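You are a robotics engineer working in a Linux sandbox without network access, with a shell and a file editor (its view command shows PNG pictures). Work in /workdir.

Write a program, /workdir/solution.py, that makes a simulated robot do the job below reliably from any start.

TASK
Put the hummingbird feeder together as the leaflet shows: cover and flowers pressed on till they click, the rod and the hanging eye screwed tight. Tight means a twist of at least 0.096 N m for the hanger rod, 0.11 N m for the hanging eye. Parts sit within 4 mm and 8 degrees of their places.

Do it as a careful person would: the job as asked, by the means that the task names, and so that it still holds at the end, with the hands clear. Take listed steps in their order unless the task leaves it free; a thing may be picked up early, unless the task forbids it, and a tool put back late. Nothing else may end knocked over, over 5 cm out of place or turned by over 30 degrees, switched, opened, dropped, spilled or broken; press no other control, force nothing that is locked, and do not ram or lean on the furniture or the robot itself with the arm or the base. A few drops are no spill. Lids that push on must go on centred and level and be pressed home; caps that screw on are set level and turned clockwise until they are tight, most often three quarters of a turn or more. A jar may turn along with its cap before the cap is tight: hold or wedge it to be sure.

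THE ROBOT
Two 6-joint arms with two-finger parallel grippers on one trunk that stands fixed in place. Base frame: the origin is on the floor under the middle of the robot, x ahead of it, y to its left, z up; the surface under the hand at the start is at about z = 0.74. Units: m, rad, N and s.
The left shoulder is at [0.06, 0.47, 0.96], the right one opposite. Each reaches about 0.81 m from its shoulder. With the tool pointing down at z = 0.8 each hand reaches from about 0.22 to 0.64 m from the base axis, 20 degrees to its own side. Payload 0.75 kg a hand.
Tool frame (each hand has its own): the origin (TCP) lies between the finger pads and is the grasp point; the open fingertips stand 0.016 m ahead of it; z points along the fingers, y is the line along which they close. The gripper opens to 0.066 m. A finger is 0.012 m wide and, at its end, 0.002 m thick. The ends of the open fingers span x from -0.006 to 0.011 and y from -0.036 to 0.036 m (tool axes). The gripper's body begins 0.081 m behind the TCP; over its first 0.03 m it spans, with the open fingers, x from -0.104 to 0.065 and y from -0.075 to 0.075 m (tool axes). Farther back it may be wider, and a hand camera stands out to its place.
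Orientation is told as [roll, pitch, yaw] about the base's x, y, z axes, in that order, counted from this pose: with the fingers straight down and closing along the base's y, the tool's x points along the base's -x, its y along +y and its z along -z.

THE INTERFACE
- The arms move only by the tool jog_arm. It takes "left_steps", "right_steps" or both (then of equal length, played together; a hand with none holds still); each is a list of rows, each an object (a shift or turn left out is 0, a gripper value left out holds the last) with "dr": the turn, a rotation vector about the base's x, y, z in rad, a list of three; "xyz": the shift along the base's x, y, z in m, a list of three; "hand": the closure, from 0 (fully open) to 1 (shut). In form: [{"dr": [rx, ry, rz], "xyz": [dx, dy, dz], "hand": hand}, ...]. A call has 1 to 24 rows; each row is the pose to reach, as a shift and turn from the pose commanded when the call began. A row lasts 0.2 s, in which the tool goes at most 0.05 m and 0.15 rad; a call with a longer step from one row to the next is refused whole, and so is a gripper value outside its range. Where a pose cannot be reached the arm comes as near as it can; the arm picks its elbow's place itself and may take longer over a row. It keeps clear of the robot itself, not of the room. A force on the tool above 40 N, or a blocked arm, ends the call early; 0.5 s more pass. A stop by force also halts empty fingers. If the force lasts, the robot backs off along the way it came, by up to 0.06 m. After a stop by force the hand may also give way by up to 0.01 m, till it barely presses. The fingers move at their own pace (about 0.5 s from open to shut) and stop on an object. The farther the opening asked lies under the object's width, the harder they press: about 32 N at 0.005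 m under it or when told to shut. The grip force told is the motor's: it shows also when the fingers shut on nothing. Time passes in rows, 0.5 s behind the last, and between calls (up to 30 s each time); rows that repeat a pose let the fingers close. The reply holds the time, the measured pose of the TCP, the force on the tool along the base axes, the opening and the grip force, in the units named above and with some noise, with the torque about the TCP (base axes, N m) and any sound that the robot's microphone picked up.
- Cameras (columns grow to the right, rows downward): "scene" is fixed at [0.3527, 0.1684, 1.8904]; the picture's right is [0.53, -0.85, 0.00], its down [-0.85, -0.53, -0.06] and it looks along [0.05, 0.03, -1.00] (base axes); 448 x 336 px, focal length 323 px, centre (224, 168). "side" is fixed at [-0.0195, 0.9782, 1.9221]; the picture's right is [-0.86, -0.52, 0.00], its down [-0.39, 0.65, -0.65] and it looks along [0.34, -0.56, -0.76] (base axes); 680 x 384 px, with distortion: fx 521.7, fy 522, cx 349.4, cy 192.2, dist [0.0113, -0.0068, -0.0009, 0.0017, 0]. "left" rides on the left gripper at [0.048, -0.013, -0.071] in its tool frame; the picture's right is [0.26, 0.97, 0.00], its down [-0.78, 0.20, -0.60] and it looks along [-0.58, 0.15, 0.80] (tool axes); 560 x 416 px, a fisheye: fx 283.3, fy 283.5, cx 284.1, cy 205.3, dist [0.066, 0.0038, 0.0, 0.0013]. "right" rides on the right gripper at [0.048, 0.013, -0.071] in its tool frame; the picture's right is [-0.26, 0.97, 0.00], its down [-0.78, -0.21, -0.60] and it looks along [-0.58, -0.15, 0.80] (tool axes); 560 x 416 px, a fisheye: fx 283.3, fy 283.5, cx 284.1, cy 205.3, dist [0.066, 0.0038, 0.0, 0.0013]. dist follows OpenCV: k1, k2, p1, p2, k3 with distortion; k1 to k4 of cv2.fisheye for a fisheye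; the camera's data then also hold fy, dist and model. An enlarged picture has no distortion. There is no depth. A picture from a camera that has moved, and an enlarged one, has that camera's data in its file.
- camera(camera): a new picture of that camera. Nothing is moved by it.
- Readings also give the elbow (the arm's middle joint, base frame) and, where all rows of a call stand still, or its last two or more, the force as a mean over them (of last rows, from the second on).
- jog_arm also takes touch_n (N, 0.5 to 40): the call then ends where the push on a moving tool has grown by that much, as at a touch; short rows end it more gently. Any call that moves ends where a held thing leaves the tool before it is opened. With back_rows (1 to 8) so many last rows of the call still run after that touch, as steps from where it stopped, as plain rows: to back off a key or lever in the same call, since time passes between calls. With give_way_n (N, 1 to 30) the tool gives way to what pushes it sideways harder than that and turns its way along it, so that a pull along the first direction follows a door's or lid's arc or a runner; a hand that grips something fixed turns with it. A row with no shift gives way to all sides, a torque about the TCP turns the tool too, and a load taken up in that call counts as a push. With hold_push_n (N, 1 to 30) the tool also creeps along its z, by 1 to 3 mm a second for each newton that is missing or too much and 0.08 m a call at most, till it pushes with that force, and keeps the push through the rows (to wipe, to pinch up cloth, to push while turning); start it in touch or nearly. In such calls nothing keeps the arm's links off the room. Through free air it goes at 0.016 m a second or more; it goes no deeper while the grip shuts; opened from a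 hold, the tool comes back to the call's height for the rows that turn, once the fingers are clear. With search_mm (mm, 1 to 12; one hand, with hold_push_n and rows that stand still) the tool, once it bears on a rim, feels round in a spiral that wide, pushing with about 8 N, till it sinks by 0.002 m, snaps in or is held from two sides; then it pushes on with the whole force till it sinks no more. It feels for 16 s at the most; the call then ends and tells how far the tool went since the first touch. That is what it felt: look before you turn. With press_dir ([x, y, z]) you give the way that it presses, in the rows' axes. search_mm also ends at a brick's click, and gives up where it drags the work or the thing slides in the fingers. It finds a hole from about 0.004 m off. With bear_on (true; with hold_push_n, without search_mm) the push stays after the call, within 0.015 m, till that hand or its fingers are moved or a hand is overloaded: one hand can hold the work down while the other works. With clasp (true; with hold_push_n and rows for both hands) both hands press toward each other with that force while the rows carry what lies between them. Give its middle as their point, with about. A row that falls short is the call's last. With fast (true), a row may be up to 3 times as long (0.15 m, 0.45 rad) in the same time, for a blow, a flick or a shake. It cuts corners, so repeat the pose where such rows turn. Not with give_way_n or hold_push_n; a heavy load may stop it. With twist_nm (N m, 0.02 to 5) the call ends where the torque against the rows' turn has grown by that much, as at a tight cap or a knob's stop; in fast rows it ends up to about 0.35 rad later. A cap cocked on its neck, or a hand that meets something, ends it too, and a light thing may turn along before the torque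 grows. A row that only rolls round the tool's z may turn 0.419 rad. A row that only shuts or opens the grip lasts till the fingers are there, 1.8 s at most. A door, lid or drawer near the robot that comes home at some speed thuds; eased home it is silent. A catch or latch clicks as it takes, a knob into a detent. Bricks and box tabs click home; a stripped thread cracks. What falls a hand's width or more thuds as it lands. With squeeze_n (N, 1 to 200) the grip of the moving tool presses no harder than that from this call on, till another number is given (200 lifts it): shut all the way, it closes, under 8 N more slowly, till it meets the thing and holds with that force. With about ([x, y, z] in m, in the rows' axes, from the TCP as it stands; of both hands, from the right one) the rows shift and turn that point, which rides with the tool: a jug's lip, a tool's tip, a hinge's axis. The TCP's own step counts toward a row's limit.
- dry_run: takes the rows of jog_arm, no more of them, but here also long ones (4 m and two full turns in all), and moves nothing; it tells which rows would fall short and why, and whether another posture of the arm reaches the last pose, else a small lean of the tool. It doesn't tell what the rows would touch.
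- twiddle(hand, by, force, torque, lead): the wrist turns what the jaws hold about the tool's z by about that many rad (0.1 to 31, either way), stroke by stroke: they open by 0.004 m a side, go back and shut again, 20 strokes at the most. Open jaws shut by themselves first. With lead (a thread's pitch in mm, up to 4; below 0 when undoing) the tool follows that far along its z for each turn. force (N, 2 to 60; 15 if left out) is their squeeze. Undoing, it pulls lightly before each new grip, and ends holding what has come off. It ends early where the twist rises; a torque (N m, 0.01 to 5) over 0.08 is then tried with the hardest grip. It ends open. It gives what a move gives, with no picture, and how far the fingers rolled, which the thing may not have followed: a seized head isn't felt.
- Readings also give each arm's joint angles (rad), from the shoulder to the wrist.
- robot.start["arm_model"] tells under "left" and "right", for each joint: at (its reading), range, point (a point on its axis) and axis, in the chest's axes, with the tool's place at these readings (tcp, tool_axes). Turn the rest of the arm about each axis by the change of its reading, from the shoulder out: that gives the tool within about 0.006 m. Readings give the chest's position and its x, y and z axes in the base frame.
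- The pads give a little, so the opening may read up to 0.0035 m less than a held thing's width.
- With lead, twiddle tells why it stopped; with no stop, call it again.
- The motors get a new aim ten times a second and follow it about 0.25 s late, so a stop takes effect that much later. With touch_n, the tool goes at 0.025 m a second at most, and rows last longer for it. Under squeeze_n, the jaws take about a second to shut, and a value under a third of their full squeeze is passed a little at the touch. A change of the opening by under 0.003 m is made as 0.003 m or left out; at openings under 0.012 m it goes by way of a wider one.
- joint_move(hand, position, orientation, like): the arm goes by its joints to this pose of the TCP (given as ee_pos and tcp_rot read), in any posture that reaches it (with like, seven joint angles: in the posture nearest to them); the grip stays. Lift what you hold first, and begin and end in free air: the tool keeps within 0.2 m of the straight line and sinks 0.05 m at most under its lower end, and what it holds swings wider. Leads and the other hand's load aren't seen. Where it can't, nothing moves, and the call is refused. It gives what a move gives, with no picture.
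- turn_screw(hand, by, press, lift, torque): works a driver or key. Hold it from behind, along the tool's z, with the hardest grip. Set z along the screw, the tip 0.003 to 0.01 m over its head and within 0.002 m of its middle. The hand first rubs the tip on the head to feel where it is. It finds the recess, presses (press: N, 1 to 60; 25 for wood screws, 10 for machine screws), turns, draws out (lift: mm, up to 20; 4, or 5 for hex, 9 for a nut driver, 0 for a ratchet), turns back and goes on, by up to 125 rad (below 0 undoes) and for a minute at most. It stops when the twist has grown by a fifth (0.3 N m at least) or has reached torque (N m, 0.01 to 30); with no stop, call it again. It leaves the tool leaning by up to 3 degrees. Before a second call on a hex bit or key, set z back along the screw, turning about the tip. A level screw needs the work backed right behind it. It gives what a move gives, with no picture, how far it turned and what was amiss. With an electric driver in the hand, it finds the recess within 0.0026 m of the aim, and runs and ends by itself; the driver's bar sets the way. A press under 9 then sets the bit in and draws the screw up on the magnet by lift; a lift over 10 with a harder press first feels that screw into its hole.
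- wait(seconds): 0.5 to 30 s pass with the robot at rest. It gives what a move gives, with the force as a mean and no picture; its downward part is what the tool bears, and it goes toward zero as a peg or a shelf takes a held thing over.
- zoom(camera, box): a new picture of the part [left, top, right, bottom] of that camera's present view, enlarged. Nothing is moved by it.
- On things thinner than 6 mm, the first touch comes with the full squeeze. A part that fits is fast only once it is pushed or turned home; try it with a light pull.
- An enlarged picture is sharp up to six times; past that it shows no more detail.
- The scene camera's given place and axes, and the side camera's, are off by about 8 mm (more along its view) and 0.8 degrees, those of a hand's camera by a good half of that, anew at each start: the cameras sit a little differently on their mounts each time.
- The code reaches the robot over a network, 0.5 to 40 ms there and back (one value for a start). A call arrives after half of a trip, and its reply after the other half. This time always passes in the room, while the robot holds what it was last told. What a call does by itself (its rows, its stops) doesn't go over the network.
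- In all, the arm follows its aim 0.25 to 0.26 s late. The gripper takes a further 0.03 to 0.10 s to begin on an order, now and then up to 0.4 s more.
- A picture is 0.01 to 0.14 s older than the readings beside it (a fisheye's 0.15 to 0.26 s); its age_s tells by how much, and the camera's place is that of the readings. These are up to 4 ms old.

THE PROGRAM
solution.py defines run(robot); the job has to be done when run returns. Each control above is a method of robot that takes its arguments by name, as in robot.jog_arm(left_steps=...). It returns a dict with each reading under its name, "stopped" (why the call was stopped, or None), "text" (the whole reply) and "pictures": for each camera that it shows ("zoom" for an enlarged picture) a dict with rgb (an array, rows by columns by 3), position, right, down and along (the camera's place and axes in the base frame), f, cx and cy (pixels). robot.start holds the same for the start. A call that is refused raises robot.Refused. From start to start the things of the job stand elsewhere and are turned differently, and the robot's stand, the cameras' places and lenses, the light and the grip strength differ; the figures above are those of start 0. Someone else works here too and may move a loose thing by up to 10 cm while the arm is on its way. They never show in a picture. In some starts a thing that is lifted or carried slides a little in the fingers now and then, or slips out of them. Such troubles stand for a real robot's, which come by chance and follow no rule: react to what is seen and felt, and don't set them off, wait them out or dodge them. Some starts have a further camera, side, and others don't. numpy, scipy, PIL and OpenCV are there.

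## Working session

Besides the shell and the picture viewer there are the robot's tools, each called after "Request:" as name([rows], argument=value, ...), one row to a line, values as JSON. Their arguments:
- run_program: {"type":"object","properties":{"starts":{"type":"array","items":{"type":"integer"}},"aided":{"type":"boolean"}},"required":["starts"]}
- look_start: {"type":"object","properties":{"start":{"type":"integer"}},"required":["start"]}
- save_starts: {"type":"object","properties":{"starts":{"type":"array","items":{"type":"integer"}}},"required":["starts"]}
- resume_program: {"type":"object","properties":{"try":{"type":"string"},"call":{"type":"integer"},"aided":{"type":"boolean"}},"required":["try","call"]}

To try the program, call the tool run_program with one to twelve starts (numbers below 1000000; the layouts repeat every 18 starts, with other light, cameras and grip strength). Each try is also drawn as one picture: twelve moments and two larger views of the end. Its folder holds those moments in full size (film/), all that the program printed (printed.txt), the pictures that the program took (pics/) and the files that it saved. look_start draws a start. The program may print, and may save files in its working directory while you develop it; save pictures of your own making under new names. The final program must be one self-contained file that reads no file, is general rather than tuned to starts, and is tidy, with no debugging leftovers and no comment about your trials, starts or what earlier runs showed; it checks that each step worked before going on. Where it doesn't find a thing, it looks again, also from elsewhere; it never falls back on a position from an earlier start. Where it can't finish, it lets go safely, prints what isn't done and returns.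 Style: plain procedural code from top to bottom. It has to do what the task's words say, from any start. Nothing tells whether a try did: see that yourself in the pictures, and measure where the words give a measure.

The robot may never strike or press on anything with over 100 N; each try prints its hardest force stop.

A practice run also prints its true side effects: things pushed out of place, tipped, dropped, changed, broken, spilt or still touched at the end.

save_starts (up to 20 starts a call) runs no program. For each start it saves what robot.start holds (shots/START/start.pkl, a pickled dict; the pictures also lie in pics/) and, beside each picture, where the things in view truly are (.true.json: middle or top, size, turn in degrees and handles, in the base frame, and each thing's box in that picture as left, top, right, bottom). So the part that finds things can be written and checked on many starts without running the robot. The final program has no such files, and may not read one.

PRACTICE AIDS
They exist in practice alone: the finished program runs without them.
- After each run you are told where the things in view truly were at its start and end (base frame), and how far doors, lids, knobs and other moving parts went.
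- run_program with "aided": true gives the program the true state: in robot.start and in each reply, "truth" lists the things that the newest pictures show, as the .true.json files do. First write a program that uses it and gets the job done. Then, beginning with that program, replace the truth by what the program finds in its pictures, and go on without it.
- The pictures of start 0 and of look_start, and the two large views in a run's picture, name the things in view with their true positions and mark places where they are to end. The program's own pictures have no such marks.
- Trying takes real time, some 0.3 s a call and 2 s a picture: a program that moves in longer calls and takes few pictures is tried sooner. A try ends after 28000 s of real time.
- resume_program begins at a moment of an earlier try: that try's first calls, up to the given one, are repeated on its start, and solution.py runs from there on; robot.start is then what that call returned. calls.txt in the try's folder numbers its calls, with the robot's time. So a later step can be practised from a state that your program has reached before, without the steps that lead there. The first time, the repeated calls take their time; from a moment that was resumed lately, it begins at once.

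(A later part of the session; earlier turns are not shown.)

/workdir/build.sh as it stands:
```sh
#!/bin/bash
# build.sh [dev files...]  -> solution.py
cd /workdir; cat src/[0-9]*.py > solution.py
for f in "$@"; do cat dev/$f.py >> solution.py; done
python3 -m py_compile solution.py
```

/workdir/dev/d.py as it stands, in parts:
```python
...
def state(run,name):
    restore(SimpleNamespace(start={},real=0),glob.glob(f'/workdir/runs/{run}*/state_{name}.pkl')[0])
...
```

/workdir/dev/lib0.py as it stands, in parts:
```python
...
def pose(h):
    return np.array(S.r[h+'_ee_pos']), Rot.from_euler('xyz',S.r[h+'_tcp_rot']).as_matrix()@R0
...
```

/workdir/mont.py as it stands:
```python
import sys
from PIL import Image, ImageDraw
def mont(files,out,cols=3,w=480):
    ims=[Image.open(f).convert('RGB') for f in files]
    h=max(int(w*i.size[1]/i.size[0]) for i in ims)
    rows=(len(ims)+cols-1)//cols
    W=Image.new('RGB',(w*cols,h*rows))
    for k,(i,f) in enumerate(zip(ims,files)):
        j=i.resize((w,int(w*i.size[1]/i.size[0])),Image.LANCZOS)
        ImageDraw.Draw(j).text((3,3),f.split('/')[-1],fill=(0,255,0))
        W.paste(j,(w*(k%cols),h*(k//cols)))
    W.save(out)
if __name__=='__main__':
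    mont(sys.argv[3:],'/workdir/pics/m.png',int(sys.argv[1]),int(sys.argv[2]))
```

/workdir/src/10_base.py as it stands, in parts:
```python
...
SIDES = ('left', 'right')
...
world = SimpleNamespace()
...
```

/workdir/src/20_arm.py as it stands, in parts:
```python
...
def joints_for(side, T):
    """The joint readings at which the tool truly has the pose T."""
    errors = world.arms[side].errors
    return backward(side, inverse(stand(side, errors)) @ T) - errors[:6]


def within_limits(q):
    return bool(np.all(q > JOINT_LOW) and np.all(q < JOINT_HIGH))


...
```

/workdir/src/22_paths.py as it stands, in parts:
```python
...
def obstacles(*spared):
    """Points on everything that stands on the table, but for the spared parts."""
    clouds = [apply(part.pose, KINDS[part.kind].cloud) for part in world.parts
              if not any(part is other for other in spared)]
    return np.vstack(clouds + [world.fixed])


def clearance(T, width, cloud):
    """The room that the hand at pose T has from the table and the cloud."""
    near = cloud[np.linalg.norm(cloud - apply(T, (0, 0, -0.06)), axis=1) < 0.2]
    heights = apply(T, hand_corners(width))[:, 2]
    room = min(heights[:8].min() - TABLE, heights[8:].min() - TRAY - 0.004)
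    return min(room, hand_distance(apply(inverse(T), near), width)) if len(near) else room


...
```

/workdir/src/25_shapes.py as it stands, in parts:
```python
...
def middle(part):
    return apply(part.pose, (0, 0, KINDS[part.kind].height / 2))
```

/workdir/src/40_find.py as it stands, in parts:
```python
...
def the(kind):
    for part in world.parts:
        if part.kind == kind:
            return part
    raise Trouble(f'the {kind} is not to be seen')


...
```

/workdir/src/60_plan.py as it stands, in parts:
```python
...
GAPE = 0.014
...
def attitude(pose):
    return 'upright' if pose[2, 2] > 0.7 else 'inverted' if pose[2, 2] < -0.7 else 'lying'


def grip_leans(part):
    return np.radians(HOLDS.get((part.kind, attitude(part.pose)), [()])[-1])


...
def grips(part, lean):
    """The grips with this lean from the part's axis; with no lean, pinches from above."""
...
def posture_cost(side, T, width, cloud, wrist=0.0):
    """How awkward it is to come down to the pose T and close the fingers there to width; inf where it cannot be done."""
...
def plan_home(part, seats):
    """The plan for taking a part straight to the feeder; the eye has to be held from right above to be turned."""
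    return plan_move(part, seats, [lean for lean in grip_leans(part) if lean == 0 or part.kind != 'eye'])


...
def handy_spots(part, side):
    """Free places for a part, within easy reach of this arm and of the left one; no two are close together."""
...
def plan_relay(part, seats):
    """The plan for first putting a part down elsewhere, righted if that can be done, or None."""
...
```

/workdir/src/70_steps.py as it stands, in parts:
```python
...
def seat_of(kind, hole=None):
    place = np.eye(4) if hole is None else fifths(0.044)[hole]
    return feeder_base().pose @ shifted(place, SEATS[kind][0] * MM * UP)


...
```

```bash
cd /workdir && cat dev/tail.py dev/full.py dev/d.py dev/tru.py lg.sh tb.sh; ls dev runs
```

```text
# ---- development only
import pickle as _pk, time as _time
np.set_printoptions(precision=2,suppress=True,linewidth=200)
TRUTH={}; _call=call; NCALL=[0]; NPIC=[0]
def call(control, **a):
    NCALL[0]+=1
    before={h:read_pose(h) for h in SIDES}
    r=_call(control, **a)
    if r.get('truth') is not None and r.get('pictures') and getattr(world.robot,'real',1):
        for t in r['truth']: TRUTH[(t['name'],t.get('id'))]=t
        _pk.dump((NCALL[0],r['truth']),open('truth.pkl','ab'))
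    if 'left_ee_pos' in r:
        for h in SIDES:
            rows=a.get(h+'_steps')
            if rows or a.get('hand')==h:
                want=1000*np.array(rows[-1].get('xyz',(0,0,0))) if rows else np.zeros(3)
                got=1000*(read_pose(h)-before[h])[:3,3]
                o={k:v for k,v in a.items() if not k.endswith('_steps')}
                open('trace.txt','a').write(f"[{NCALL[0]}] {control} {h[0]} n={len(rows or [])} want {want} got {got} F {r[h+'_force']} M {r[h+'_moment']} gap {r[h+'_finger_gap']} {o} {r['stopped'] or ''} {[x for x in r['text'].splitlines() if not x.startswith(('t:','left','right','chest','stop')) and 'joints allow' not in x]}\n")
    return r
_follow=follow
def follow(side,path):
    arm=world.arms[side]; q0=joints(side); c0=arm.command.copy(); sure=arm.sure; aims,runs=aims_along(side,path)
    _follow(side,path)
    if getattr(world.robot,'real',1): _pk.dump(dict(n=NCALL[0],t=world.reading['t'],side=side,q0=q0,c0=c0,aim=aims[-1],runs=runs,sure=sure,leads=arm.leads.copy(),q1=joints(side),goal=path[-1],F=world.reading[side+'_force'],M=world.reading[side+'_moment']),open('moves.pkl','ab'))
def overlay(view,parts,scale=1,cam=None):
    im=cv2.resize(view['rgb'],None,fx=scale,fy=scale,interpolation=cv2.INTER_CUBIC)
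    for p in parts:
        m=match(view,p.kind,p.pose,3,cam)
        if not hasattr(m,'places'): continue
        for u,k in zip(m.places,m.found): cv2.circle(im,tuple(np.round(((u+.5)*scale-.5)*8).astype(int).tolist()),6,(0,255,0) if k else (0,80,255),-1,cv2.LINE_AA,3)
    return im
LOG=[]
def note(*a,view=None,parts=(),views=None):
    if views is not None and getattr(world.robot,'real',1):
        _pk.dump([{k:v for k,v in w.items() if k!='balanced'} for w in views],open(f't{NCALL[0]:04d}.pkl','wb'))
        cv2.imwrite(f't{NCALL[0]:04d}.jpg',(np.clip(top_view(views,AREA_LOW,AREA_HIGH,TRAY+.011),0,1.15)*220).astype(np.uint8)[::-1,::-1,::-1])
    s=' '.join([f'[{NCALL[0]}]']+[str(x) for x in a])
    if view is not None:
        NPIC[0]+=1; name=f'v{NCALL[0]:04d}_{NPIC[0]}'; s+=' '+name
        if getattr(world.robot,'real',1):
            _pk.dump(({k:v for k,v in view.items() if k!='balanced'},parts,{h:tool(h) for h in SIDES}),open(name+'.pkl','wb'))
            cv2.imwrite(name+'.jpg',overlay(view,[SimpleNamespace(kind=k,pose=T) for k,T in parts])[:,:,::-1])
    LOG.append(s)
    if getattr(world.robot,'real',1): open('log.txt','a').write(s+'\n')
    else: print(s)
def checkpoint(name):
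    call('wait',seconds=.5)
    _pk.dump((NCALL[0],{k:v for k,v in vars(world).items() if k not in('robot',)}),open(f'state_{name}.pkl','wb')); note('CHECKPOINT',name)
def restore(robot,path):
    NCALL[0],d=_pk.load(open(path,'rb')); vars(world).update(d); world.robot=robot
    for a in world.arms.values():
        if not hasattr(a,'leads'): a.leads=LEADS.copy(); a.sure=False
        a.load=getattr(a,'load',None)
    for p in world.parts: p.seated=getattr(p,'seated',False); p.hole=getattr(p,'hole',None); p.astray=getattr(p,'astray',False); p.to_go=getattr(p,'to_go',0.); p.tight=getattr(p,'tight',p.seated); p.pose[:3,:3]=Rotation.from_matrix(p.pose[:3,:3]).as_matrix()
    world.heard=[]; world.doubts=getattr(world,'doubts',[]); world.feeder_moved=getattr(world,'feeder_moved',True); world.failed=getattr(world,'failed',[])
    if any(p.kind=='cover' for p in world.parts): KINDS['cover']=make_cover([] if all(p.seated for p in world.parts if p.kind=='flower') else open_holes())
    if 'left_ee_pos' in robot.start: world.reading=robot.start
def truth_parts(things):
    out=[]
    for t in things:
        n=t['name'].split()[-1]
        if n not in KINDS: continue
        c=np.array(t['centre']); R=turn(UP*np.radians(t['yaw']-90))
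        if n=='rod': R=turn(UP*np.radians(t['yaw']+180))@turn([np.pi/2,0,0])
        out.append(SimpleNamespace(kind=n,pose=frame(R,c-R[:,2]*KINDS[n].height/2)))
    return out
def rel(A,B):
    D=inverse(A)@B; return 1000*D[:3,3], np.degrees(turn_vector(D[:3,:3]))
_persist=persist; NSTEP=[0]
def persist(name,step):
    if name!='find the parts':
        checkpoint(f'{len(seated()):02d}')
    note('clock',round(_time.time()-T0),round(_time.process_time()),round(world.reading['t']))
    return _persist(name,step)
T0=_time.time()
import sys,pickle,time; sys.path.insert(0,'/workdir'); sys.path.insert(0,'/workdir/dev')
from solution import *
np.set_printoptions(precision=2,suppress=True,linewidth=170)
STARTS=[0,5,6,12,13,14,15,17]
def load(s):
    D=pickle.load(open(f'/workdir/runs/013_start{s}/tiles.pkl','rb')); begin(SimpleNamespace(start=D['start'],real=0))
    world.white={'scene':white_of(np.vstack([v['rgb'] for v in D['tiles']]))}
    for h in SIDES: world.white[h]=white_of(np.vstack([v['rgb'] for v in D['views'] if v['camera']==h]))
    world.trays=find_trays(top_view(D['tiles'],AREA_LOW,AREA_HIGH,TRAY+.004))
    return D
def show(ims,cols,name='m',w=None):
    ims=[(np.clip(i,0,1.15)*220).astype(np.uint8) if i.dtype!=np.uint8 else i for i in ims]
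    if w: ims=[cv2.resize(i,(w,int(w*i.shape[0]/i.shape[1])),interpolation=cv2.INTER_AREA) for i in ims]
    H=max(i.shape[0] for i in ims); W=max(i.shape[1] for i in ims); out=np.zeros((H*((len(ims)+cols-1)//cols),W*cols,3),np.uint8)
    for k,i in enumerate(ims): out[k//cols*H:k//cols*H+i.shape[0],k%cols*W:k%cols*W+i.shape[1]]=i
    cv2.imwrite(f'/workdir/pics/{name}.png',out[:,:,::-1])
def classes(b):
    return np.dstack([np.maximum(colour_share(b,'red'),colour_share(b,'white')*.5),np.maximum(colour_share(b,'gold'),colour_share(b,'white')*.5),colour_share(b,'clear')])
def centre(p): return apply(p.pose,(0,0,KINDS[p.kind].height/2))
def errs(parts,truth):
    T=truth_parts(truth); out=[]
    for p in parts:
        c=[t for t in T if t.kind==p.kind]
        if c: t=min(c,key=lambda t:np.linalg.norm(centre(t)-centre(p))); out.append(1000*(centre(p)-centre(t)))
        else: out.append(np.full(3,np.nan))
    return np.array(out)
def loadcal(s):
    D=load(s); C=pickle.load(open(f'/workdir/dev/cal{s}.pkl','rb')); world.parts=C['parts']; world.scene_errors=C['scene']
    for h in SIDES: world.arms[h].errors=C['errors'][h]
    for v,a in zip(D['tiles']+D['views'],C['aims']): v['aim']=a; v['pose']=camera_pose(v)@twist(a)
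    return D
def groups(rows):
    out={}
    for kind,m in rows:
        for L,N,o,sc in zip(m.local*1000,m.normal,m.off,m.scale):
            r=np.hypot(L[0],L[1]); z=L[2]; nr=(N[0]*L[0]+N[1]*L[1])/max(r,1e-6)
            if kind=='cover' and 30<r<58: key=('hole',round(z,1))
            elif kind=='ring' and r>87: key=('hoop','out' if nr>.3 else 'in' if nr<-.3 else 'flat')
            elif kind=='ring' and r>69: key=('spoke',0)
            elif kind=='flower' and z>19: key=('petal',round(z,1),round(r*2)/2)
            elif kind=='eye' and z>16.1: key=('hoop','y' if abs(N[0])>.7 else 'out' if N@(L-(0,0,27.5))>0 else 'in')
            else:
                cre=np.abs(np.array(CREASE.get(kind,[]))-z).min()<.01
                key=(round(r,1),round(z,1) if cre else 'side')
            out.setdefault((kind,)+key,[]).append((o,sc/1000))
    for k in sorted(out,key=str):
        a=np.array(out[k])
        if len(a)>60: print(k,len(a),'px %.2f mm %.2f mad %.2f sc %.1f'%(np.median(a[:,0]),np.median(a[:,0]/a[:,1]),np.median(np.abs(a[:,0]-np.median(a[:,0]))),np.median(a[:,1])))
CREASE={k:[z for z,n in zip(*np.unique(np.round(v.rows[np.abs(v.rows[:,1,2]-v.rows[:,2,2])>.01,0,2]*1000,3),return_counts=True))] for k,v in KINDS.items()}
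import ana0
def closeups():
    D=loadcal(0); out=[]
    for run in ('004_start0','011_start0'):
        for p in ana0.load('/workdir/runs/'+run)[1]:
            if p['kind']!='zoom': continue
            v=as_view(p['cam'],{k:p[k] for k in ('rgb','position','right','down','along','f','cx','cy')})
            part=min(world.parts,key=lambda q:np.linalg.norm(project(v,centre(q))-280)/50+np.linalg.norm(centre(q)-v['pose'][:3,3])/.05)
            out.append((v,part,p['file']))
    return out
import glob
def state(run,name):
    restore(SimpleNamespace(start={},real=0),glob.glob(f'/workdir/runs/{run}*/state_{name}.pkl')[0])
def shot(run,n):
    return pickle.load(open(sorted(glob.glob(f'/workdir/runs/{run}*/v{n:04d}_*.pkl'))[0],'rb'))
def P(kind,pose): return SimpleNamespace(kind=kind,pose=pose)
def rel(A,B):
    D=inverse(A)@B; return 1000*D[:3,3], np.degrees(turn_vector(D[:3,:3]))
def moves(run):
    out=[]; f=open(glob.glob(f'/workdir/runs/{run}*/moves.pkl')[0],'rb')
    while True:
        try: out.append(pickle.load(f))
        except EOFError: return out
import re
def shots(run,pattern):
    """(call, log line, view, kind, pose, tools) of the logged fits"""
    d=glob.glob(f'/workdir/runs/{run}*')[0]; out=[]
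    for line in open(d+'/log.txt'):
        m=re.search(r'(v\d{4}_\d+)$',line.strip())
        if m and re.search(pattern,line):
            v,parts,tools=pickle.load(open(f'{d}/{m.group(1)}.pkl','rb')); n=int(m.group(1)[1:5])
            if 'opening' not in v and v['camera'] in SIDES:
                v['opening']=[float(re.search(r'gap ([\d.]+)',l).group(1)) for l in open(d+'/trace.txt') if int(l[1:l.index(']')])<=n and l.split()[2]==v['camera'][0]][-1]
            out.append((n,line.strip(),v,parts[0][0],parts[0][1],tools))
    return out
import pickle,sys,glob
def truths(run):
    f=open(glob.glob(f'/workdir/runs/{run}*/truth.pkl')[0],'rb'); out=[]
    while True:
        try: out.append(pickle.load(f))
        except EOFError: return out
if __name__=='__main__':
    a,b=int(sys.argv[2]),int(sys.argv[3])
    for n,T in truths(sys.argv[1]):
        if a<=n<=b: print(n,[(t['name'].split()[-1],[round(1000*c) for c in t['centre']],round(t['yaw']),t['tilt']) for t in T if t['name'].split()[-1] in sys.argv[4:]])
#!/bin/bash
# lg.sh run [from] [to]: short log
awk -v n=${2:-0} -v m=${3:-99999} '{k=substr($1,2)+0; if (k>=n && k<=m) print}' $(ls -d runs/$1*|head -1)/log.txt | grep -v "detect\|CHECK\|TABLE\|clock" | sed -e 's/stopped in row \([0-9]*\) ([a-z]* hand): the force on the tool changed.*got/TOUCH/; s/stopped in row.*torque grew.*one/TWIST/; s/  */ /g' | cut -c1-${W:-150}
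#!/bin/bash
# tb.sh run [lines before]: lines before each distinct trouble
./lg.sh $1 | grep -v "feeder shift\|STEP\|PLAN\|not to be seen" | sed -e 's/ v0[0-9_]*$//; s/stopped in row.*tool; the.*/LEFT/' | grep -B${2:-4} "TROUBLE" | cut -c1-${W:-105}
dev:
a2.py
ana0.py
ana1.py
ana10.py
ana11.py
ana12.py
ana2.py
ana3.py
ana4.py
ana5.py
ana6.py
ana7.py
ana8.py
ana9.py
cal0.pkl
cal12.pkl
cal13.pkl
cal14.pkl
cal15.pkl
cal17.pkl
cal5.pkl
cal6.pkl
calib_off.py
d.py
e1.py
e2.py
e3.py
e4.py
e5.py
e6.py
e7.py
e8.py
full.py
geo.json
kin.py
lay.py
lib0.py
libk.py
plot.py
poses0.pkl
poses18.pkl
poses3.pkl
q.py
r1.py
r10.py
r11.py
r12.py
r13.py
r14.py
r15.py
r2.py
r3.py
r4.py
r5.py
r6.py
r7.py
r8.py
r9.py
shape.json
shapefit.py
sub.py
t1.py
t2.py
t3.py
t4.py
t5.py
t6.py
t7.py
t8.py
t9.py
tail.py
tru.py
truecal.pkl
vis0.py
x1.py
x2.py
x3.py
x4.py
x5.py
x6.py
x7.py
x8.py

runs:
002_start0
003_start0
004_start0
005_start0
005_start18
005_start3
006_start0
007_start0
008_start0
009_start0
010_start0
011_start0
012_start0
013_start0
013_start12
013_start13
013_start14
013_start15
013_start17
013_start5
013_start6
014_start0
015_start0
016_start0
017_start0
017_start6
018_start0
019_start0
020_start0
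021_start0
022_start0
023_start0
024_start0
025_start0
026_start0
027_start0
028_start0
029_start0
030_start0
031_start0
032_start0
033_start0
034_start0
035_start0
036_start0
037_start0
038_start1
038_start2
038_start3
038_start4
038_start5
038_start6
039_start1
039_start2
039_start3
039_start6
040_start1
041_start2
041_start3
041_start5
041_start6
041_start7
041_start8
042_start1
043_start2
```

```bash
cd /workdir && ./build.sh tail full && ls runs/041_start2/state* && ./lg.sh 041_start2 | tail -20; cat dev/lay.py | head -60
```

```text
runs/041_start2/state_00.pkl
runs/041_start2/state_01.pkl
runs/041_start2/state_02.pkl
runs/041_start2/state_03.pkl
runs/041_start2/state_04.pkl
runs/041_start2/state_05.pkl
runs/041_start2/state_06.pkl
runs/041_start2/state_07.pkl
runs/041_start2/state_08.pkl
runs/041_start2/state_09.pkl
runs/041_start2/state_10.pkl
[877] feeder shift [-0.9 -0.47 0. ]
[877] PLAN eye False inf None None None
[877] PLAN eye True inf None None None
[877] TROUBLE screw the eye on no hand can bring the eye to the feeder
[885] feeder shift [-0.87 -0.48 0. ]
[885] PLAN eye False inf None None None
[885] PLAN eye True inf None None None
[885] TROUBLE screw the eye on no hand can bring the eye to the feeder
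[893] feeder shift [-0.9 -0.5 0. ]
[893] PLAN eye False inf None None None
[893] PLAN eye True inf None None None
[893] TROUBLE screw the eye on no hand can bring the eye to the feeder
[901] feeder shift [-0.91 -0.46 0. ]
[901] PLAN eye False inf None None None
[901] PLAN eye True inf None None None
[901] TROUBLE screw the eye on no hand can bring the eye to the feeder
[909] feeder shift [-0.89 -0.47 0. ]
[909] PLAN eye False inf None None None
[909] PLAN eye True inf None None None
[909] TROUBLE screw the eye on no hand can bring the eye to the feeder
from ana0 import *
L=np.array([.06,.47]);R=np.array([.06,-.47])
for s in range(18):
    T=truths(s); out=[]
    for t in sorted(T,key=lambda t:t['name']):
        n=t['name'].split()[-1]; c=np.array(t['centre'])
        out.append(f"{n}({c[0]:.2f},{c[1]:.2f})[{np.linalg.norm(c[:2]-L):.2f}/{np.linalg.norm(c[:2]-R):.2f}]")
    print(s,' '.join(out))
print(truths(0))
```

```bash
cd /workdir && cat > dev/p1.py <<'E'
from d import *
state('041_start2','10')
for p in world.parts: print(p.kind,p.seated,1000*middle(p),attitude(p.pose),p.astray)
eye=the('eye'); cloud=obstacles(eye)
for side in SIDES:
    for lean in grip_leans(eye):
        c=[]
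        for g in grips(eye,lean):
            T=eye.pose@g.pose; q=joints_for(side,T)
            c.append((round(posture_cost(side,T,g.width,cloud),2),within_limits(q),round(1000*clearance(T,g.width+GAPE,cloud),1)))
        if any(x[1] for x in c): print(side,round(np.degrees(lean)),c)
t=time.time()
seats={None:seat_of('eye')}
print(plan_home(eye,seats),time.time()-t)
print(plan_relay(eye,seats),time.time()-t)
print(handy_spots(eye,'right'))
E
cd dev && python3 p1.py
```

```text
bowl True [363.4348 140.1179 757.662 ] upright False
ring True [363.4396 140.1144 760.262 ] upright False
cover True [363.4798 140.086  781.6619] upright False
flower True [332.5418 171.3722 782.1742] upright False
flower True [370.1218  96.5908 782.2111] upright False
flower True [406.9    132.9616 782.093 ] upright False
flower True [324.1659 120.3299 782.2612] upright False
flower True [383.6743 179.1791 782.0702] upright False
rod True [363.5704 140.1561 831.5439] upright False
moat True [363.6589 140.2246 880.1617] upright False
eye False [ 421.7142 -218.8502  765.0166] upright False
right -50 [(inf, True, np.float64(-13.5)), (inf, True, np.float64(-13.6))]
right -45 [(inf, True, np.float64(-1.1)), (inf, True, np.float64(-1.1))]
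right -40 [(np.float64(0.67), True, np.float64(8.3)), (np.float64(0.95), True, np.float64(8.3))]
right -30 [(np.float64(0.48), True, np.float64(8.3)), (np.float64(0.82), True, np.float64(8.3))]
right -20 [(np.float64(0.32), True, np.float64(8.3)), (np.float64(0.62), True, np.float64(8.3))]
right -10 [(np.float64(0.2), True, np.float64(8.3)), (np.float64(0.35), True, np.float64(8.3))]
right 0 [(np.float64(0.16), True, np.float64(8.0)), (np.float64(0.22), True, np.float64(8.0))]
right 10 [(np.float64(0.33), True, np.float64(7.6)), (np.float64(0.31), True, np.float64(7.6))]
right 20 [(np.float64(0.67), True, np.float64(7.0)), (np.float64(0.47), True, np.float64(7.0))]
right 30 [(np.float64(0.93), True, np.float64(6.3)), (np.float64(0.66), True, np.float64(6.3))]
right 40 [(np.float64(1.12), True, np.float64(5.7)), (np.float64(0.88), True, np.float64(5.7))]
right 45 [(np.float64(1.27), True, np.float64(5.5)), (np.float64(1.01), True, np.float64(5.5))]
right 50 [(inf, True, np.float64(0.8)), (inf, True, np.float64(0.8))]
right 55 [(inf, True, np.float64(-8.0)), (inf, True, np.float64(-7.9))]
None 0.008115768432617188
namespace(cost=np.float64(0.2521297448656546), side='right', lean=np.float64(0.0), key=0, place=array([[ 0.9781, -0.2079,  0.    ,  0.44  ],
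       [ 0.2079,  0.9781,  0.    , -0.07  ],
       [ 0.    ,  0.    ,  1.    ,  0.744 ],
       [ 0.    ,  0.    ,  0.    ,  1.    ]])) 5.200363874435425
[array([ 0.37, -0.04]), array([ 0.4 , -0.04]), array([ 0.37, -0.07]), array([ 0.44, -0.04]), array([ 0.4 , -0.07]), array([ 0.38, -0.1 ]), array([ 0.44, -0.07]), array([ 0.48, -0.04]), array([ 0.41, -0.1 ]), array([0.49, 0.05]), array([ 0.37, -0.13]), array([ 0.51, -0.04]), array([ 0.48, -0.07]), array([ 0.4 , -0.13]), array([ 0.45, -0.1 ]), array([0.52, 0.05])]
```

Request:
run_program(starts=[2,5], aided=true)

```text
start 2: the program ran to its end; ended at 647 s after 537 calls; force stops 0; side effects: none; picture: runs/044_start2/film.png
truly, at the start (base frame, m): nectar bowl middle [0.563, 0.173, 0.757], turned 16.0 degrees; perch ring middle [0.437, 0.47, 0.751], turned -91.0 degrees; ant moat middle [0.572, -0.296, 0.752], turned -68.0 degrees; feeder cover middle [0.537, -0.099, 0.757], turned 88.0 degrees; feeding flower middle [0.364, -0.03, 0.754], turned -90.0 degrees; feeding flower middle [0.364, -0.092, 0.754], turned -90.0 degrees; feeding flower middle [0.364, -0.154, 0.754], turned -90.0 degrees; feeding flower middle [0.638, 0.03, 0.75], turned -70.0 degrees; feeding flower middle [0.487, 0.038, 0.75], turned 134.0 degrees; hanger rod middle [0.606, 0.488, 0.753], turned 179.0 degrees; hanging eye middle [0.422, -0.217, 0.765], turned -90.0 degrees; cream parts tray middle [0.482, -0.125, 0.747], turned -90.0 degrees
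truly, at the end (base frame, m): nectar bowl middle [0.476, 0.16, 0.757], turned -50.0 degrees; perch ring middle [0.437, 0.47, 0.751], turned -91.0 degrees; ant moat middle [0.572, -0.296, 0.752], turned -68.0 degrees; feeder cover middle [0.537, -0.099, 0.757], turned 88.0 degrees; feeding flower middle [0.364, -0.03, 0.754], turned -90.0 degrees; feeding flower middle [0.364, -0.092, 0.754], turned -90.0 degrees; feeding flower middle [0.364, -0.154, 0.754], turned -90.0 degrees; feeding flower middle [0.638, 0.03, 0.75], turned -70.0 degrees; feeding flower middle [0.487, 0.038, 0.75], turned 134.0 degrees; hanger rod middle [0.606, 0.488, 0.753], turned 179.0 degrees; hanging eye middle [0.422, -0.217, 0.765], turned -90.0 degrees
truly, parts that move: trash can lid turns from 0 (shut) to 94 (open) degrees: -0 at the start, -0 to -0 on the way, -0 at the end
Trying to stand the bowl in a free place: the bowl is not as it was
Trying to stand the bowl in a free place: the bowl is not as it was
Trying to stand the bowl in a free place: the bowl is not as it was
Trying to stand the bowl in a free place: the bowl is not as it was
Trying to stand the bowl in a free place: the bowl is not as it was
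Trying to stand the bowl in a free place: the bowl is not as it was
Trying to stand the bowl in a free place: the bowl is not as it was
Trying to stand the bowl in a free place: the bowl is not as it was
Trying to stand the bowl in a free place: the bowl is not as it was
Giving up: could not stand the bowl in a free place. Not done: stand the bowl in a free place; put the ring on; press the cover on; press the flowers in; screw the rod in; put the moat on; screw the eye on

start 5: the program ran to its end; ended at 732 s after 567 calls; force stops 0; side effects: none; picture: runs/044_start5/film.png
truly, at the start (base frame, m): nectar bowl middle [0.498, 0.11, 0.757], turned -9.0 degrees; perch ring middle [0.452, 0.404, 0.751], turned -91.0 degrees; ant moat middle [0.573, -0.273, 0.756], turned 77.0 degrees; feeder cover middle [0.554, -0.158, 0.757], turned -90.0 degrees; feeding flower middle [0.365, -0.104, 0.754], turned -90.0 degrees; feeding flower middle [0.366, -0.166, 0.754], turned -90.0 degrees; feeding flower middle [0.366, -0.228, 0.754], turned -90.0 degrees; feeding flower middle [0.392, -0.023, 0.75], turned -85.0 degrees; feeding flower middle [0.427, -0.121, 0.754], turned -70.0 degrees; hanger rod middle [0.621, 0.421, 0.753], turned 179.0 degrees; hanging eye middle [0.424, -0.291, 0.765], turned -90.0 degrees; cream parts tray middle [0.484, -0.198, 0.747], turned -90.0 degrees
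truly, at the end (base frame, m): nectar bowl middle [0.426, 0.111, 0.757], turned -24.0 degrees; perch ring middle [0.452, 0.404, 0.751], turned -91.0 degrees; ant moat middle [0.573, -0.273, 0.756], turned 77.0 degrees; feeder cover middle [0.554, -0.158, 0.757], turned -90.0 degrees; feeding flower middle [0.365, -0.104, 0.754], turned -90.0 degrees; feeding flower middle [0.366, -0.166, 0.754], turned -90.0 degrees; feeding flower middle [0.366, -0.228, 0.754], turned -90.0 degrees; feeding flower middle [0.392, -0.023, 0.75], turned -85.0 degrees; feeding flower middle [0.427, -0.121, 0.754], turned -70.0 degrees; hanger rod middle [0.621, 0.421, 0.753], turned 179.0 degrees; hanging eye middle [0.424, -0.291, 0.765], turned -90.0 degrees
truly, parts that move: trash can lid turns from 0 (shut) to 94 (open) degrees: -0 at the start, -0 to -0 on the way, -0 at the end
Trying to stand the bowl in a free place: the bowl is not as it was
Trying to stand the bowl in a free place: the bowl is not as it was
Trying to stand the bowl in a free place: the bowl is not as it was
Trying to stand the bowl in a free place: the bowl is not as it was
Trying to stand the bowl in a free place: the bowl is not as it was
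Trying to stand the bowl in a free place: the bowl is not as it was
Trying to stand the bowl in a free place: the bowl is not as it was
Trying to stand the bowl in a free place: the bowl is not as it was
Trying to stand the bowl in a free place: the bowl is not as it was
Giving up: could not stand the bowl in a free place. Not done: stand the bowl in a free place; put the ring on; press the cover on; press the flowers in; screw the rod in; put the moat on; screw the eye on
```

```bash
cd /workdir && ./lg.sh 044_start2 | head -60; ./lg.sh 044_start5 | grep locate | head
```

```text
[97] survey [418 516 444 436 370 375 354 397 537 422 502 429 88 64 263 483 412 463 348 497 456 338 427 186] [0.03 0.02 0.02]
[105] STEP bowl
[114] SITE [0.41 0.16] 0.085 0.7207426794633435
[114] TAKE bowl left 10 [562.02 171.66 757.23] upright
[119] locate bowl 0.92 [ 0.3 0.13 -0. ] [ 0.08 -0.05 -0.6 ] v0119_1
[122] lower 15.9 [-0.25 -0.53 -0.36] [3.3, -1.6, 2.6]
[123] lower 7.5 [-0.3 -0.85 0.43] [2.4, -0.9, 2.7]
[124] grip [-0.19 -1.03 -0.17] 0.0173 0.0174
[130] locate bowl 0.92 [ 0.18 -0.01 -0.48] [-1.16 -0.34 -0.83] v0130_2
[131] lower 18.7 [-0.5 0.07 3.23] [-7.8, 7.3, 4.8]
[132] lower 13.9 [ 1.83 -2.02 7.9 ] [-8.3, 8.2, 14.0]
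[137] locate bowl 0.14 [ 1.11 2.88 -0. ] [ 0. -0.01 -0. ] v0137_3
[137] TROUBLE stand the bowl in a free place the bowl is not as it was
[169] best_pose bowl [np.float64(0.9), np.float64(0.9), np.float64(0.9), np.float64(0.9), np.float64(0.9), np.float64(0.9)] [412.35 158.09 757.01] 1
[169] seen v0169_4
[169] seen v0169_5
[169] seen v0169_6
[169] SITE [0.41 0.16] 0.085 0.7207426794633435
[169] TAKE bowl left 0.0 [412.35 158.09 757.01] upright
[173] locate bowl 1.0 [ 0.12 -0.04 -0.1 ] [-0.75 0.16 -0.06] v0173_7
[176] lower 16.7 [ 0.5 -0.88 1.73] [1.4, -1.1, 2.9]
[177] lower 10.5 [-0.12 0.19 0.24] [-1.6, 0.7, 3.1]
[178] grip [ 0.39 -0. 0.13] 0.0173 0.0174
[181] locate bowl 0.98 [ 0.03 -0.03 0.71] [0.12 0.04 0.05] v0181_8
[182] lower 15.0 [-0.14 -0.78 6.6 ] [-6.2, 5.1, 16.9]
[187] locate bowl 0.22 [-0.92 2.33 -0. ] [-0.02 -0.02 -0.02] v0187_9
[187] TROUBLE stand the bowl in a free place the bowl is not as it was
[219] best_pose bowl [np.float64(0.89), np.float64(0.89), np.float64(0.89), np.float64(0.89), np.float64(0.89), np.float64(0.89)] [410.33 159.9 757.14
[219] seen v0219_10
[219] seen v0219_11
[219] seen v0219_12
[219] SITE [0.41 0.16] 0.085 0.7207426794633435
[219] TAKE bowl left 0.0 [410.33 159.9 757.14] upright
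[223] locate bowl 0.96 [ 0.33 -0.33 -0.13] [-0.46 -0.5 -0.02] v0223_13
[226] lower 13.6 [ 0.18 -0.12 -1.07] [0.4, -1.4, 2.8]
[227] lower 4.5 [ 0.11 -0.19 0.02] [-0.8, -0.3, 3.4]
[228] grip [ 0.7 0.34 -0.1 ] 0.0173 0.0174
[231] locate bowl 0.98 [0.59 0.08 0.39] [-0.08 -0.33 -1.33] v0231_14
[232] lower 15.8 [ 1.42 -1.61 6.08] [-9.0, 7.7, 11.9]
[237] locate bowl 0.14 [-1.44 2.75 -0. ] [ 0. -0. 0.] v0237_15
[237] TROUBLE stand the bowl in a free place the bowl is not as it was
[269] best_pose bowl [np.float64(0.91), np.float64(0.9), np.float64(0.9), np.float64(0.9), np.float64(0.9), np.float64(0.9)] [411.4 158.59 757. ] 1
[269] seen v0269_16
[269] seen v0269_17
[269] seen v0269_18
[269] SITE [0.41 0.16] 0.085 0.7207426794633435
[269] TAKE bowl left 0.0 [411.4 158.59 757. ] upright
[273] locate bowl 0.97 [0.28 0.05 0.01] [-0.1 0.65 -0.01] v0273_19
[276] lower 13.7 [-0.74 0.52 -1.35] [-0.2, 0.3, 3.3]
[277] lower 4.4 [ 0.5 1.26 -1.76] [2.7, -1.8, 2.9]
[280] grip [-0.25 -0.04 -1.35] 0.0173 0.0174
[283] locate bowl 0.92 [ 0.63 -0.14 0.48] [ 0.02 -0.59 0.06] v0283_20
[284] lower 14.3 [ 0.99 -2.18 7.46] [-9.8, 7.1, 13.3]
[289] locate bowl 0.16 [-1.17 2.03 -0. ] [-0.01 -0.02 -0.01] v0289_21
[289] TROUBLE stand the bowl in a free place the bowl is not as it was
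[321] best_pose bowl [np.float64(0.91), np.float64(0.91), np.float64(0.91), np.float64(0.91), np.float64(0.91), np.float64(0.91)] [411.29 158.17 757.2
[321] seen v0321_22
[321] seen v0321_23
[321] seen v0321_24
[321] SITE [0.41 0.16] 0.085 0.7207426794633435
[114] locate bowl 0.87 [ 0.58 -0.5 -0.01] [0.14 0.24 0.02] v0114_1
[126] locate bowl 0.1 [ 5.86 -3.13 -2.88] [-13.6 -18.24 8.79] v0126_2
[132] locate bowl 0.17 [ 1.66 -0.38 0. ] [ 0. 0.01 -0. ] v0132_3
[182] locate bowl 0.95 [ 0.38 -0.25 -0.25] [-0.53 0.11 -0.01] v0182_10
[190] locate bowl 0.78 [0.19 1.17 0.78] [-0.14 -0.23 0.8 ] v0190_11
[196] locate bowl 0.14 [-1.95 2.09 0. ] [-0.02 -0.01 -0. ] v0196_12
[246] locate bowl 0.92 [-0.1 -0.34 -0.13] [-0.82 0.15 -0.02] v0246_19
[255] locate bowl 0.76 [0.88 0.43 0.25] [-0.3 -0.69 0.57] v0255_20
[261] locate bowl 0.15 [-1.34 2.31 0. ] [-0.02 -0.01 -0.01] v0261_21
[297] locate bowl 0.93 [ 0.21 -0.32 -0.09] [-0.58 0.08 -0.02] v0297_25
```

```bash
cd /workdir && grep -E "^\[(12[4-9]|13[0-7])\]" runs/044_start2/trace.txt | cut -c1-200; python3 mont.py 3 500 runs/044_start2/v0119_1.jpg runs/044_start2/v0130_2.jpg runs/044_start2/v0137_3.jpg runs/044_start5/v0114_1.jpg runs/044_start5/v0126_2.jpg runs/044_start5/v0132_3.jpg; ./lg.sh 044_start5 0 135
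```

```text
[124] jog_arm l n=1 want [0 0 0] got [ 0.1 -0.2 -0.6] F [5.2, -4.2, 10.2] M [0.3, 0.29, 0.03] gap 0.0173 {'squeeze_n': 200}  []
[125] jog_arm l n=7 want [ 5.88 -3.46 43.02] got [-3.9  2.8  7.8] F [-0.3, 0.0, -5.9] M [-0.08, -0.17, -0.02] gap 0.0173 {}  []
[126] jog_arm l n=4 want [-3.51  2.34 -0.19] got [-2.   1.3  1.8] F [4.9, -2.4, -6.8] M [-0.04, -0.21, -0.03] gap 0.0173 {}  []
[127] jog_arm l n=14 want [-152.06  -15.16   -7.72] got [-146.7  -15.2    6.9] F [8.3, -6.7, -5.4] M [0.14, 0.11, -0.01] gap 0.0173 {}  []
[128] jog_arm l n=4 want [ -5.38   3.54 -33.87] got [  0.5  -0.7 -12.4] F [2.4, -1.1, 1.9] M [0.21, 0.15, -0.05] gap 0.0173 {}  []
[131] jog_arm l n=5 want [ 3.25 -1.13 -4.9 ] got [-0.9  0.4 -4.7] F [-7.8, 7.3, 4.8] M [-0.12, 0.13, 0.0] gap 0.0173 {}  []
[132] jog_arm l n=4 want [ 1.28 -1.41 -5.09] got [ 2.3 -2.1 -0.1] F [-8.3, 8.2, 14.0] M [0.34, 0.36, -0.1] gap 0.0173 {}  []
[133] jog_arm l n=1 want [0 0 0] got [-0.2  0.4 -6.6] F [-3.5, 2.7, 3.4] M [0.17, 0.13, -0.06] gap 0.0303 {'squeeze_n': 200}  []
[134] jog_arm l n=7 want [ 5.78 -2.36 66.74] got [ 1.2  0.4 47.2] F [3.7, -2.6, -3.9] M [0.03, 0.12, 0.04] gap 0.0303 {}  []
[135] jog_arm l n=1 want [0 0 0] got [0.4 0.2 0.5] F [2.9, -1.5, -4.7] M [0.0, 0.02, 0.01] gap 0.066 {'squeeze_n': 200}  []
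[92] survey [747 732 421 553 657 443 475 538 545 519 526 513 425 337 452 542 423 481 564 556 556 164 315 493] [0.02 0.03 0.03]
[100] STEP bowl
[109] SITE [0.42 0.11] 0.085 0.6826419266350405
[109] TAKE bowl left 0.0 [494.26 108.07 757.43] upright
[114] locate bowl 0.87 [ 0.58 -0.5 -0.01] [0.14 0.24 0.02] v0114_1
[118] lower 13.8 [-0.23 0.2 -0.68] [2.2, -2.8, 2.9]
[119] lower 5.1 [ 0.17 0.73 -0.99] [-10.3, 8.3, 1.3]
[120] grip [ 1.18 0.34 -1.33] 0.017 0.0174
[126] locate bowl 0.1 [ 5.86 -3.13 -2.88] [-13.6 -18.24 8.79] v0126_2
[127] lower 21.4 [ 0.46 -1.56 7.75] [-7.9, 8.2, 10.6]
[132] locate bowl 0.17 [ 1.66 -0.38 0. ] [ 0. 0.01 -0. ] v0132_3
[132] TROUBLE stand the bowl in a free place the bowl is not as it was
```

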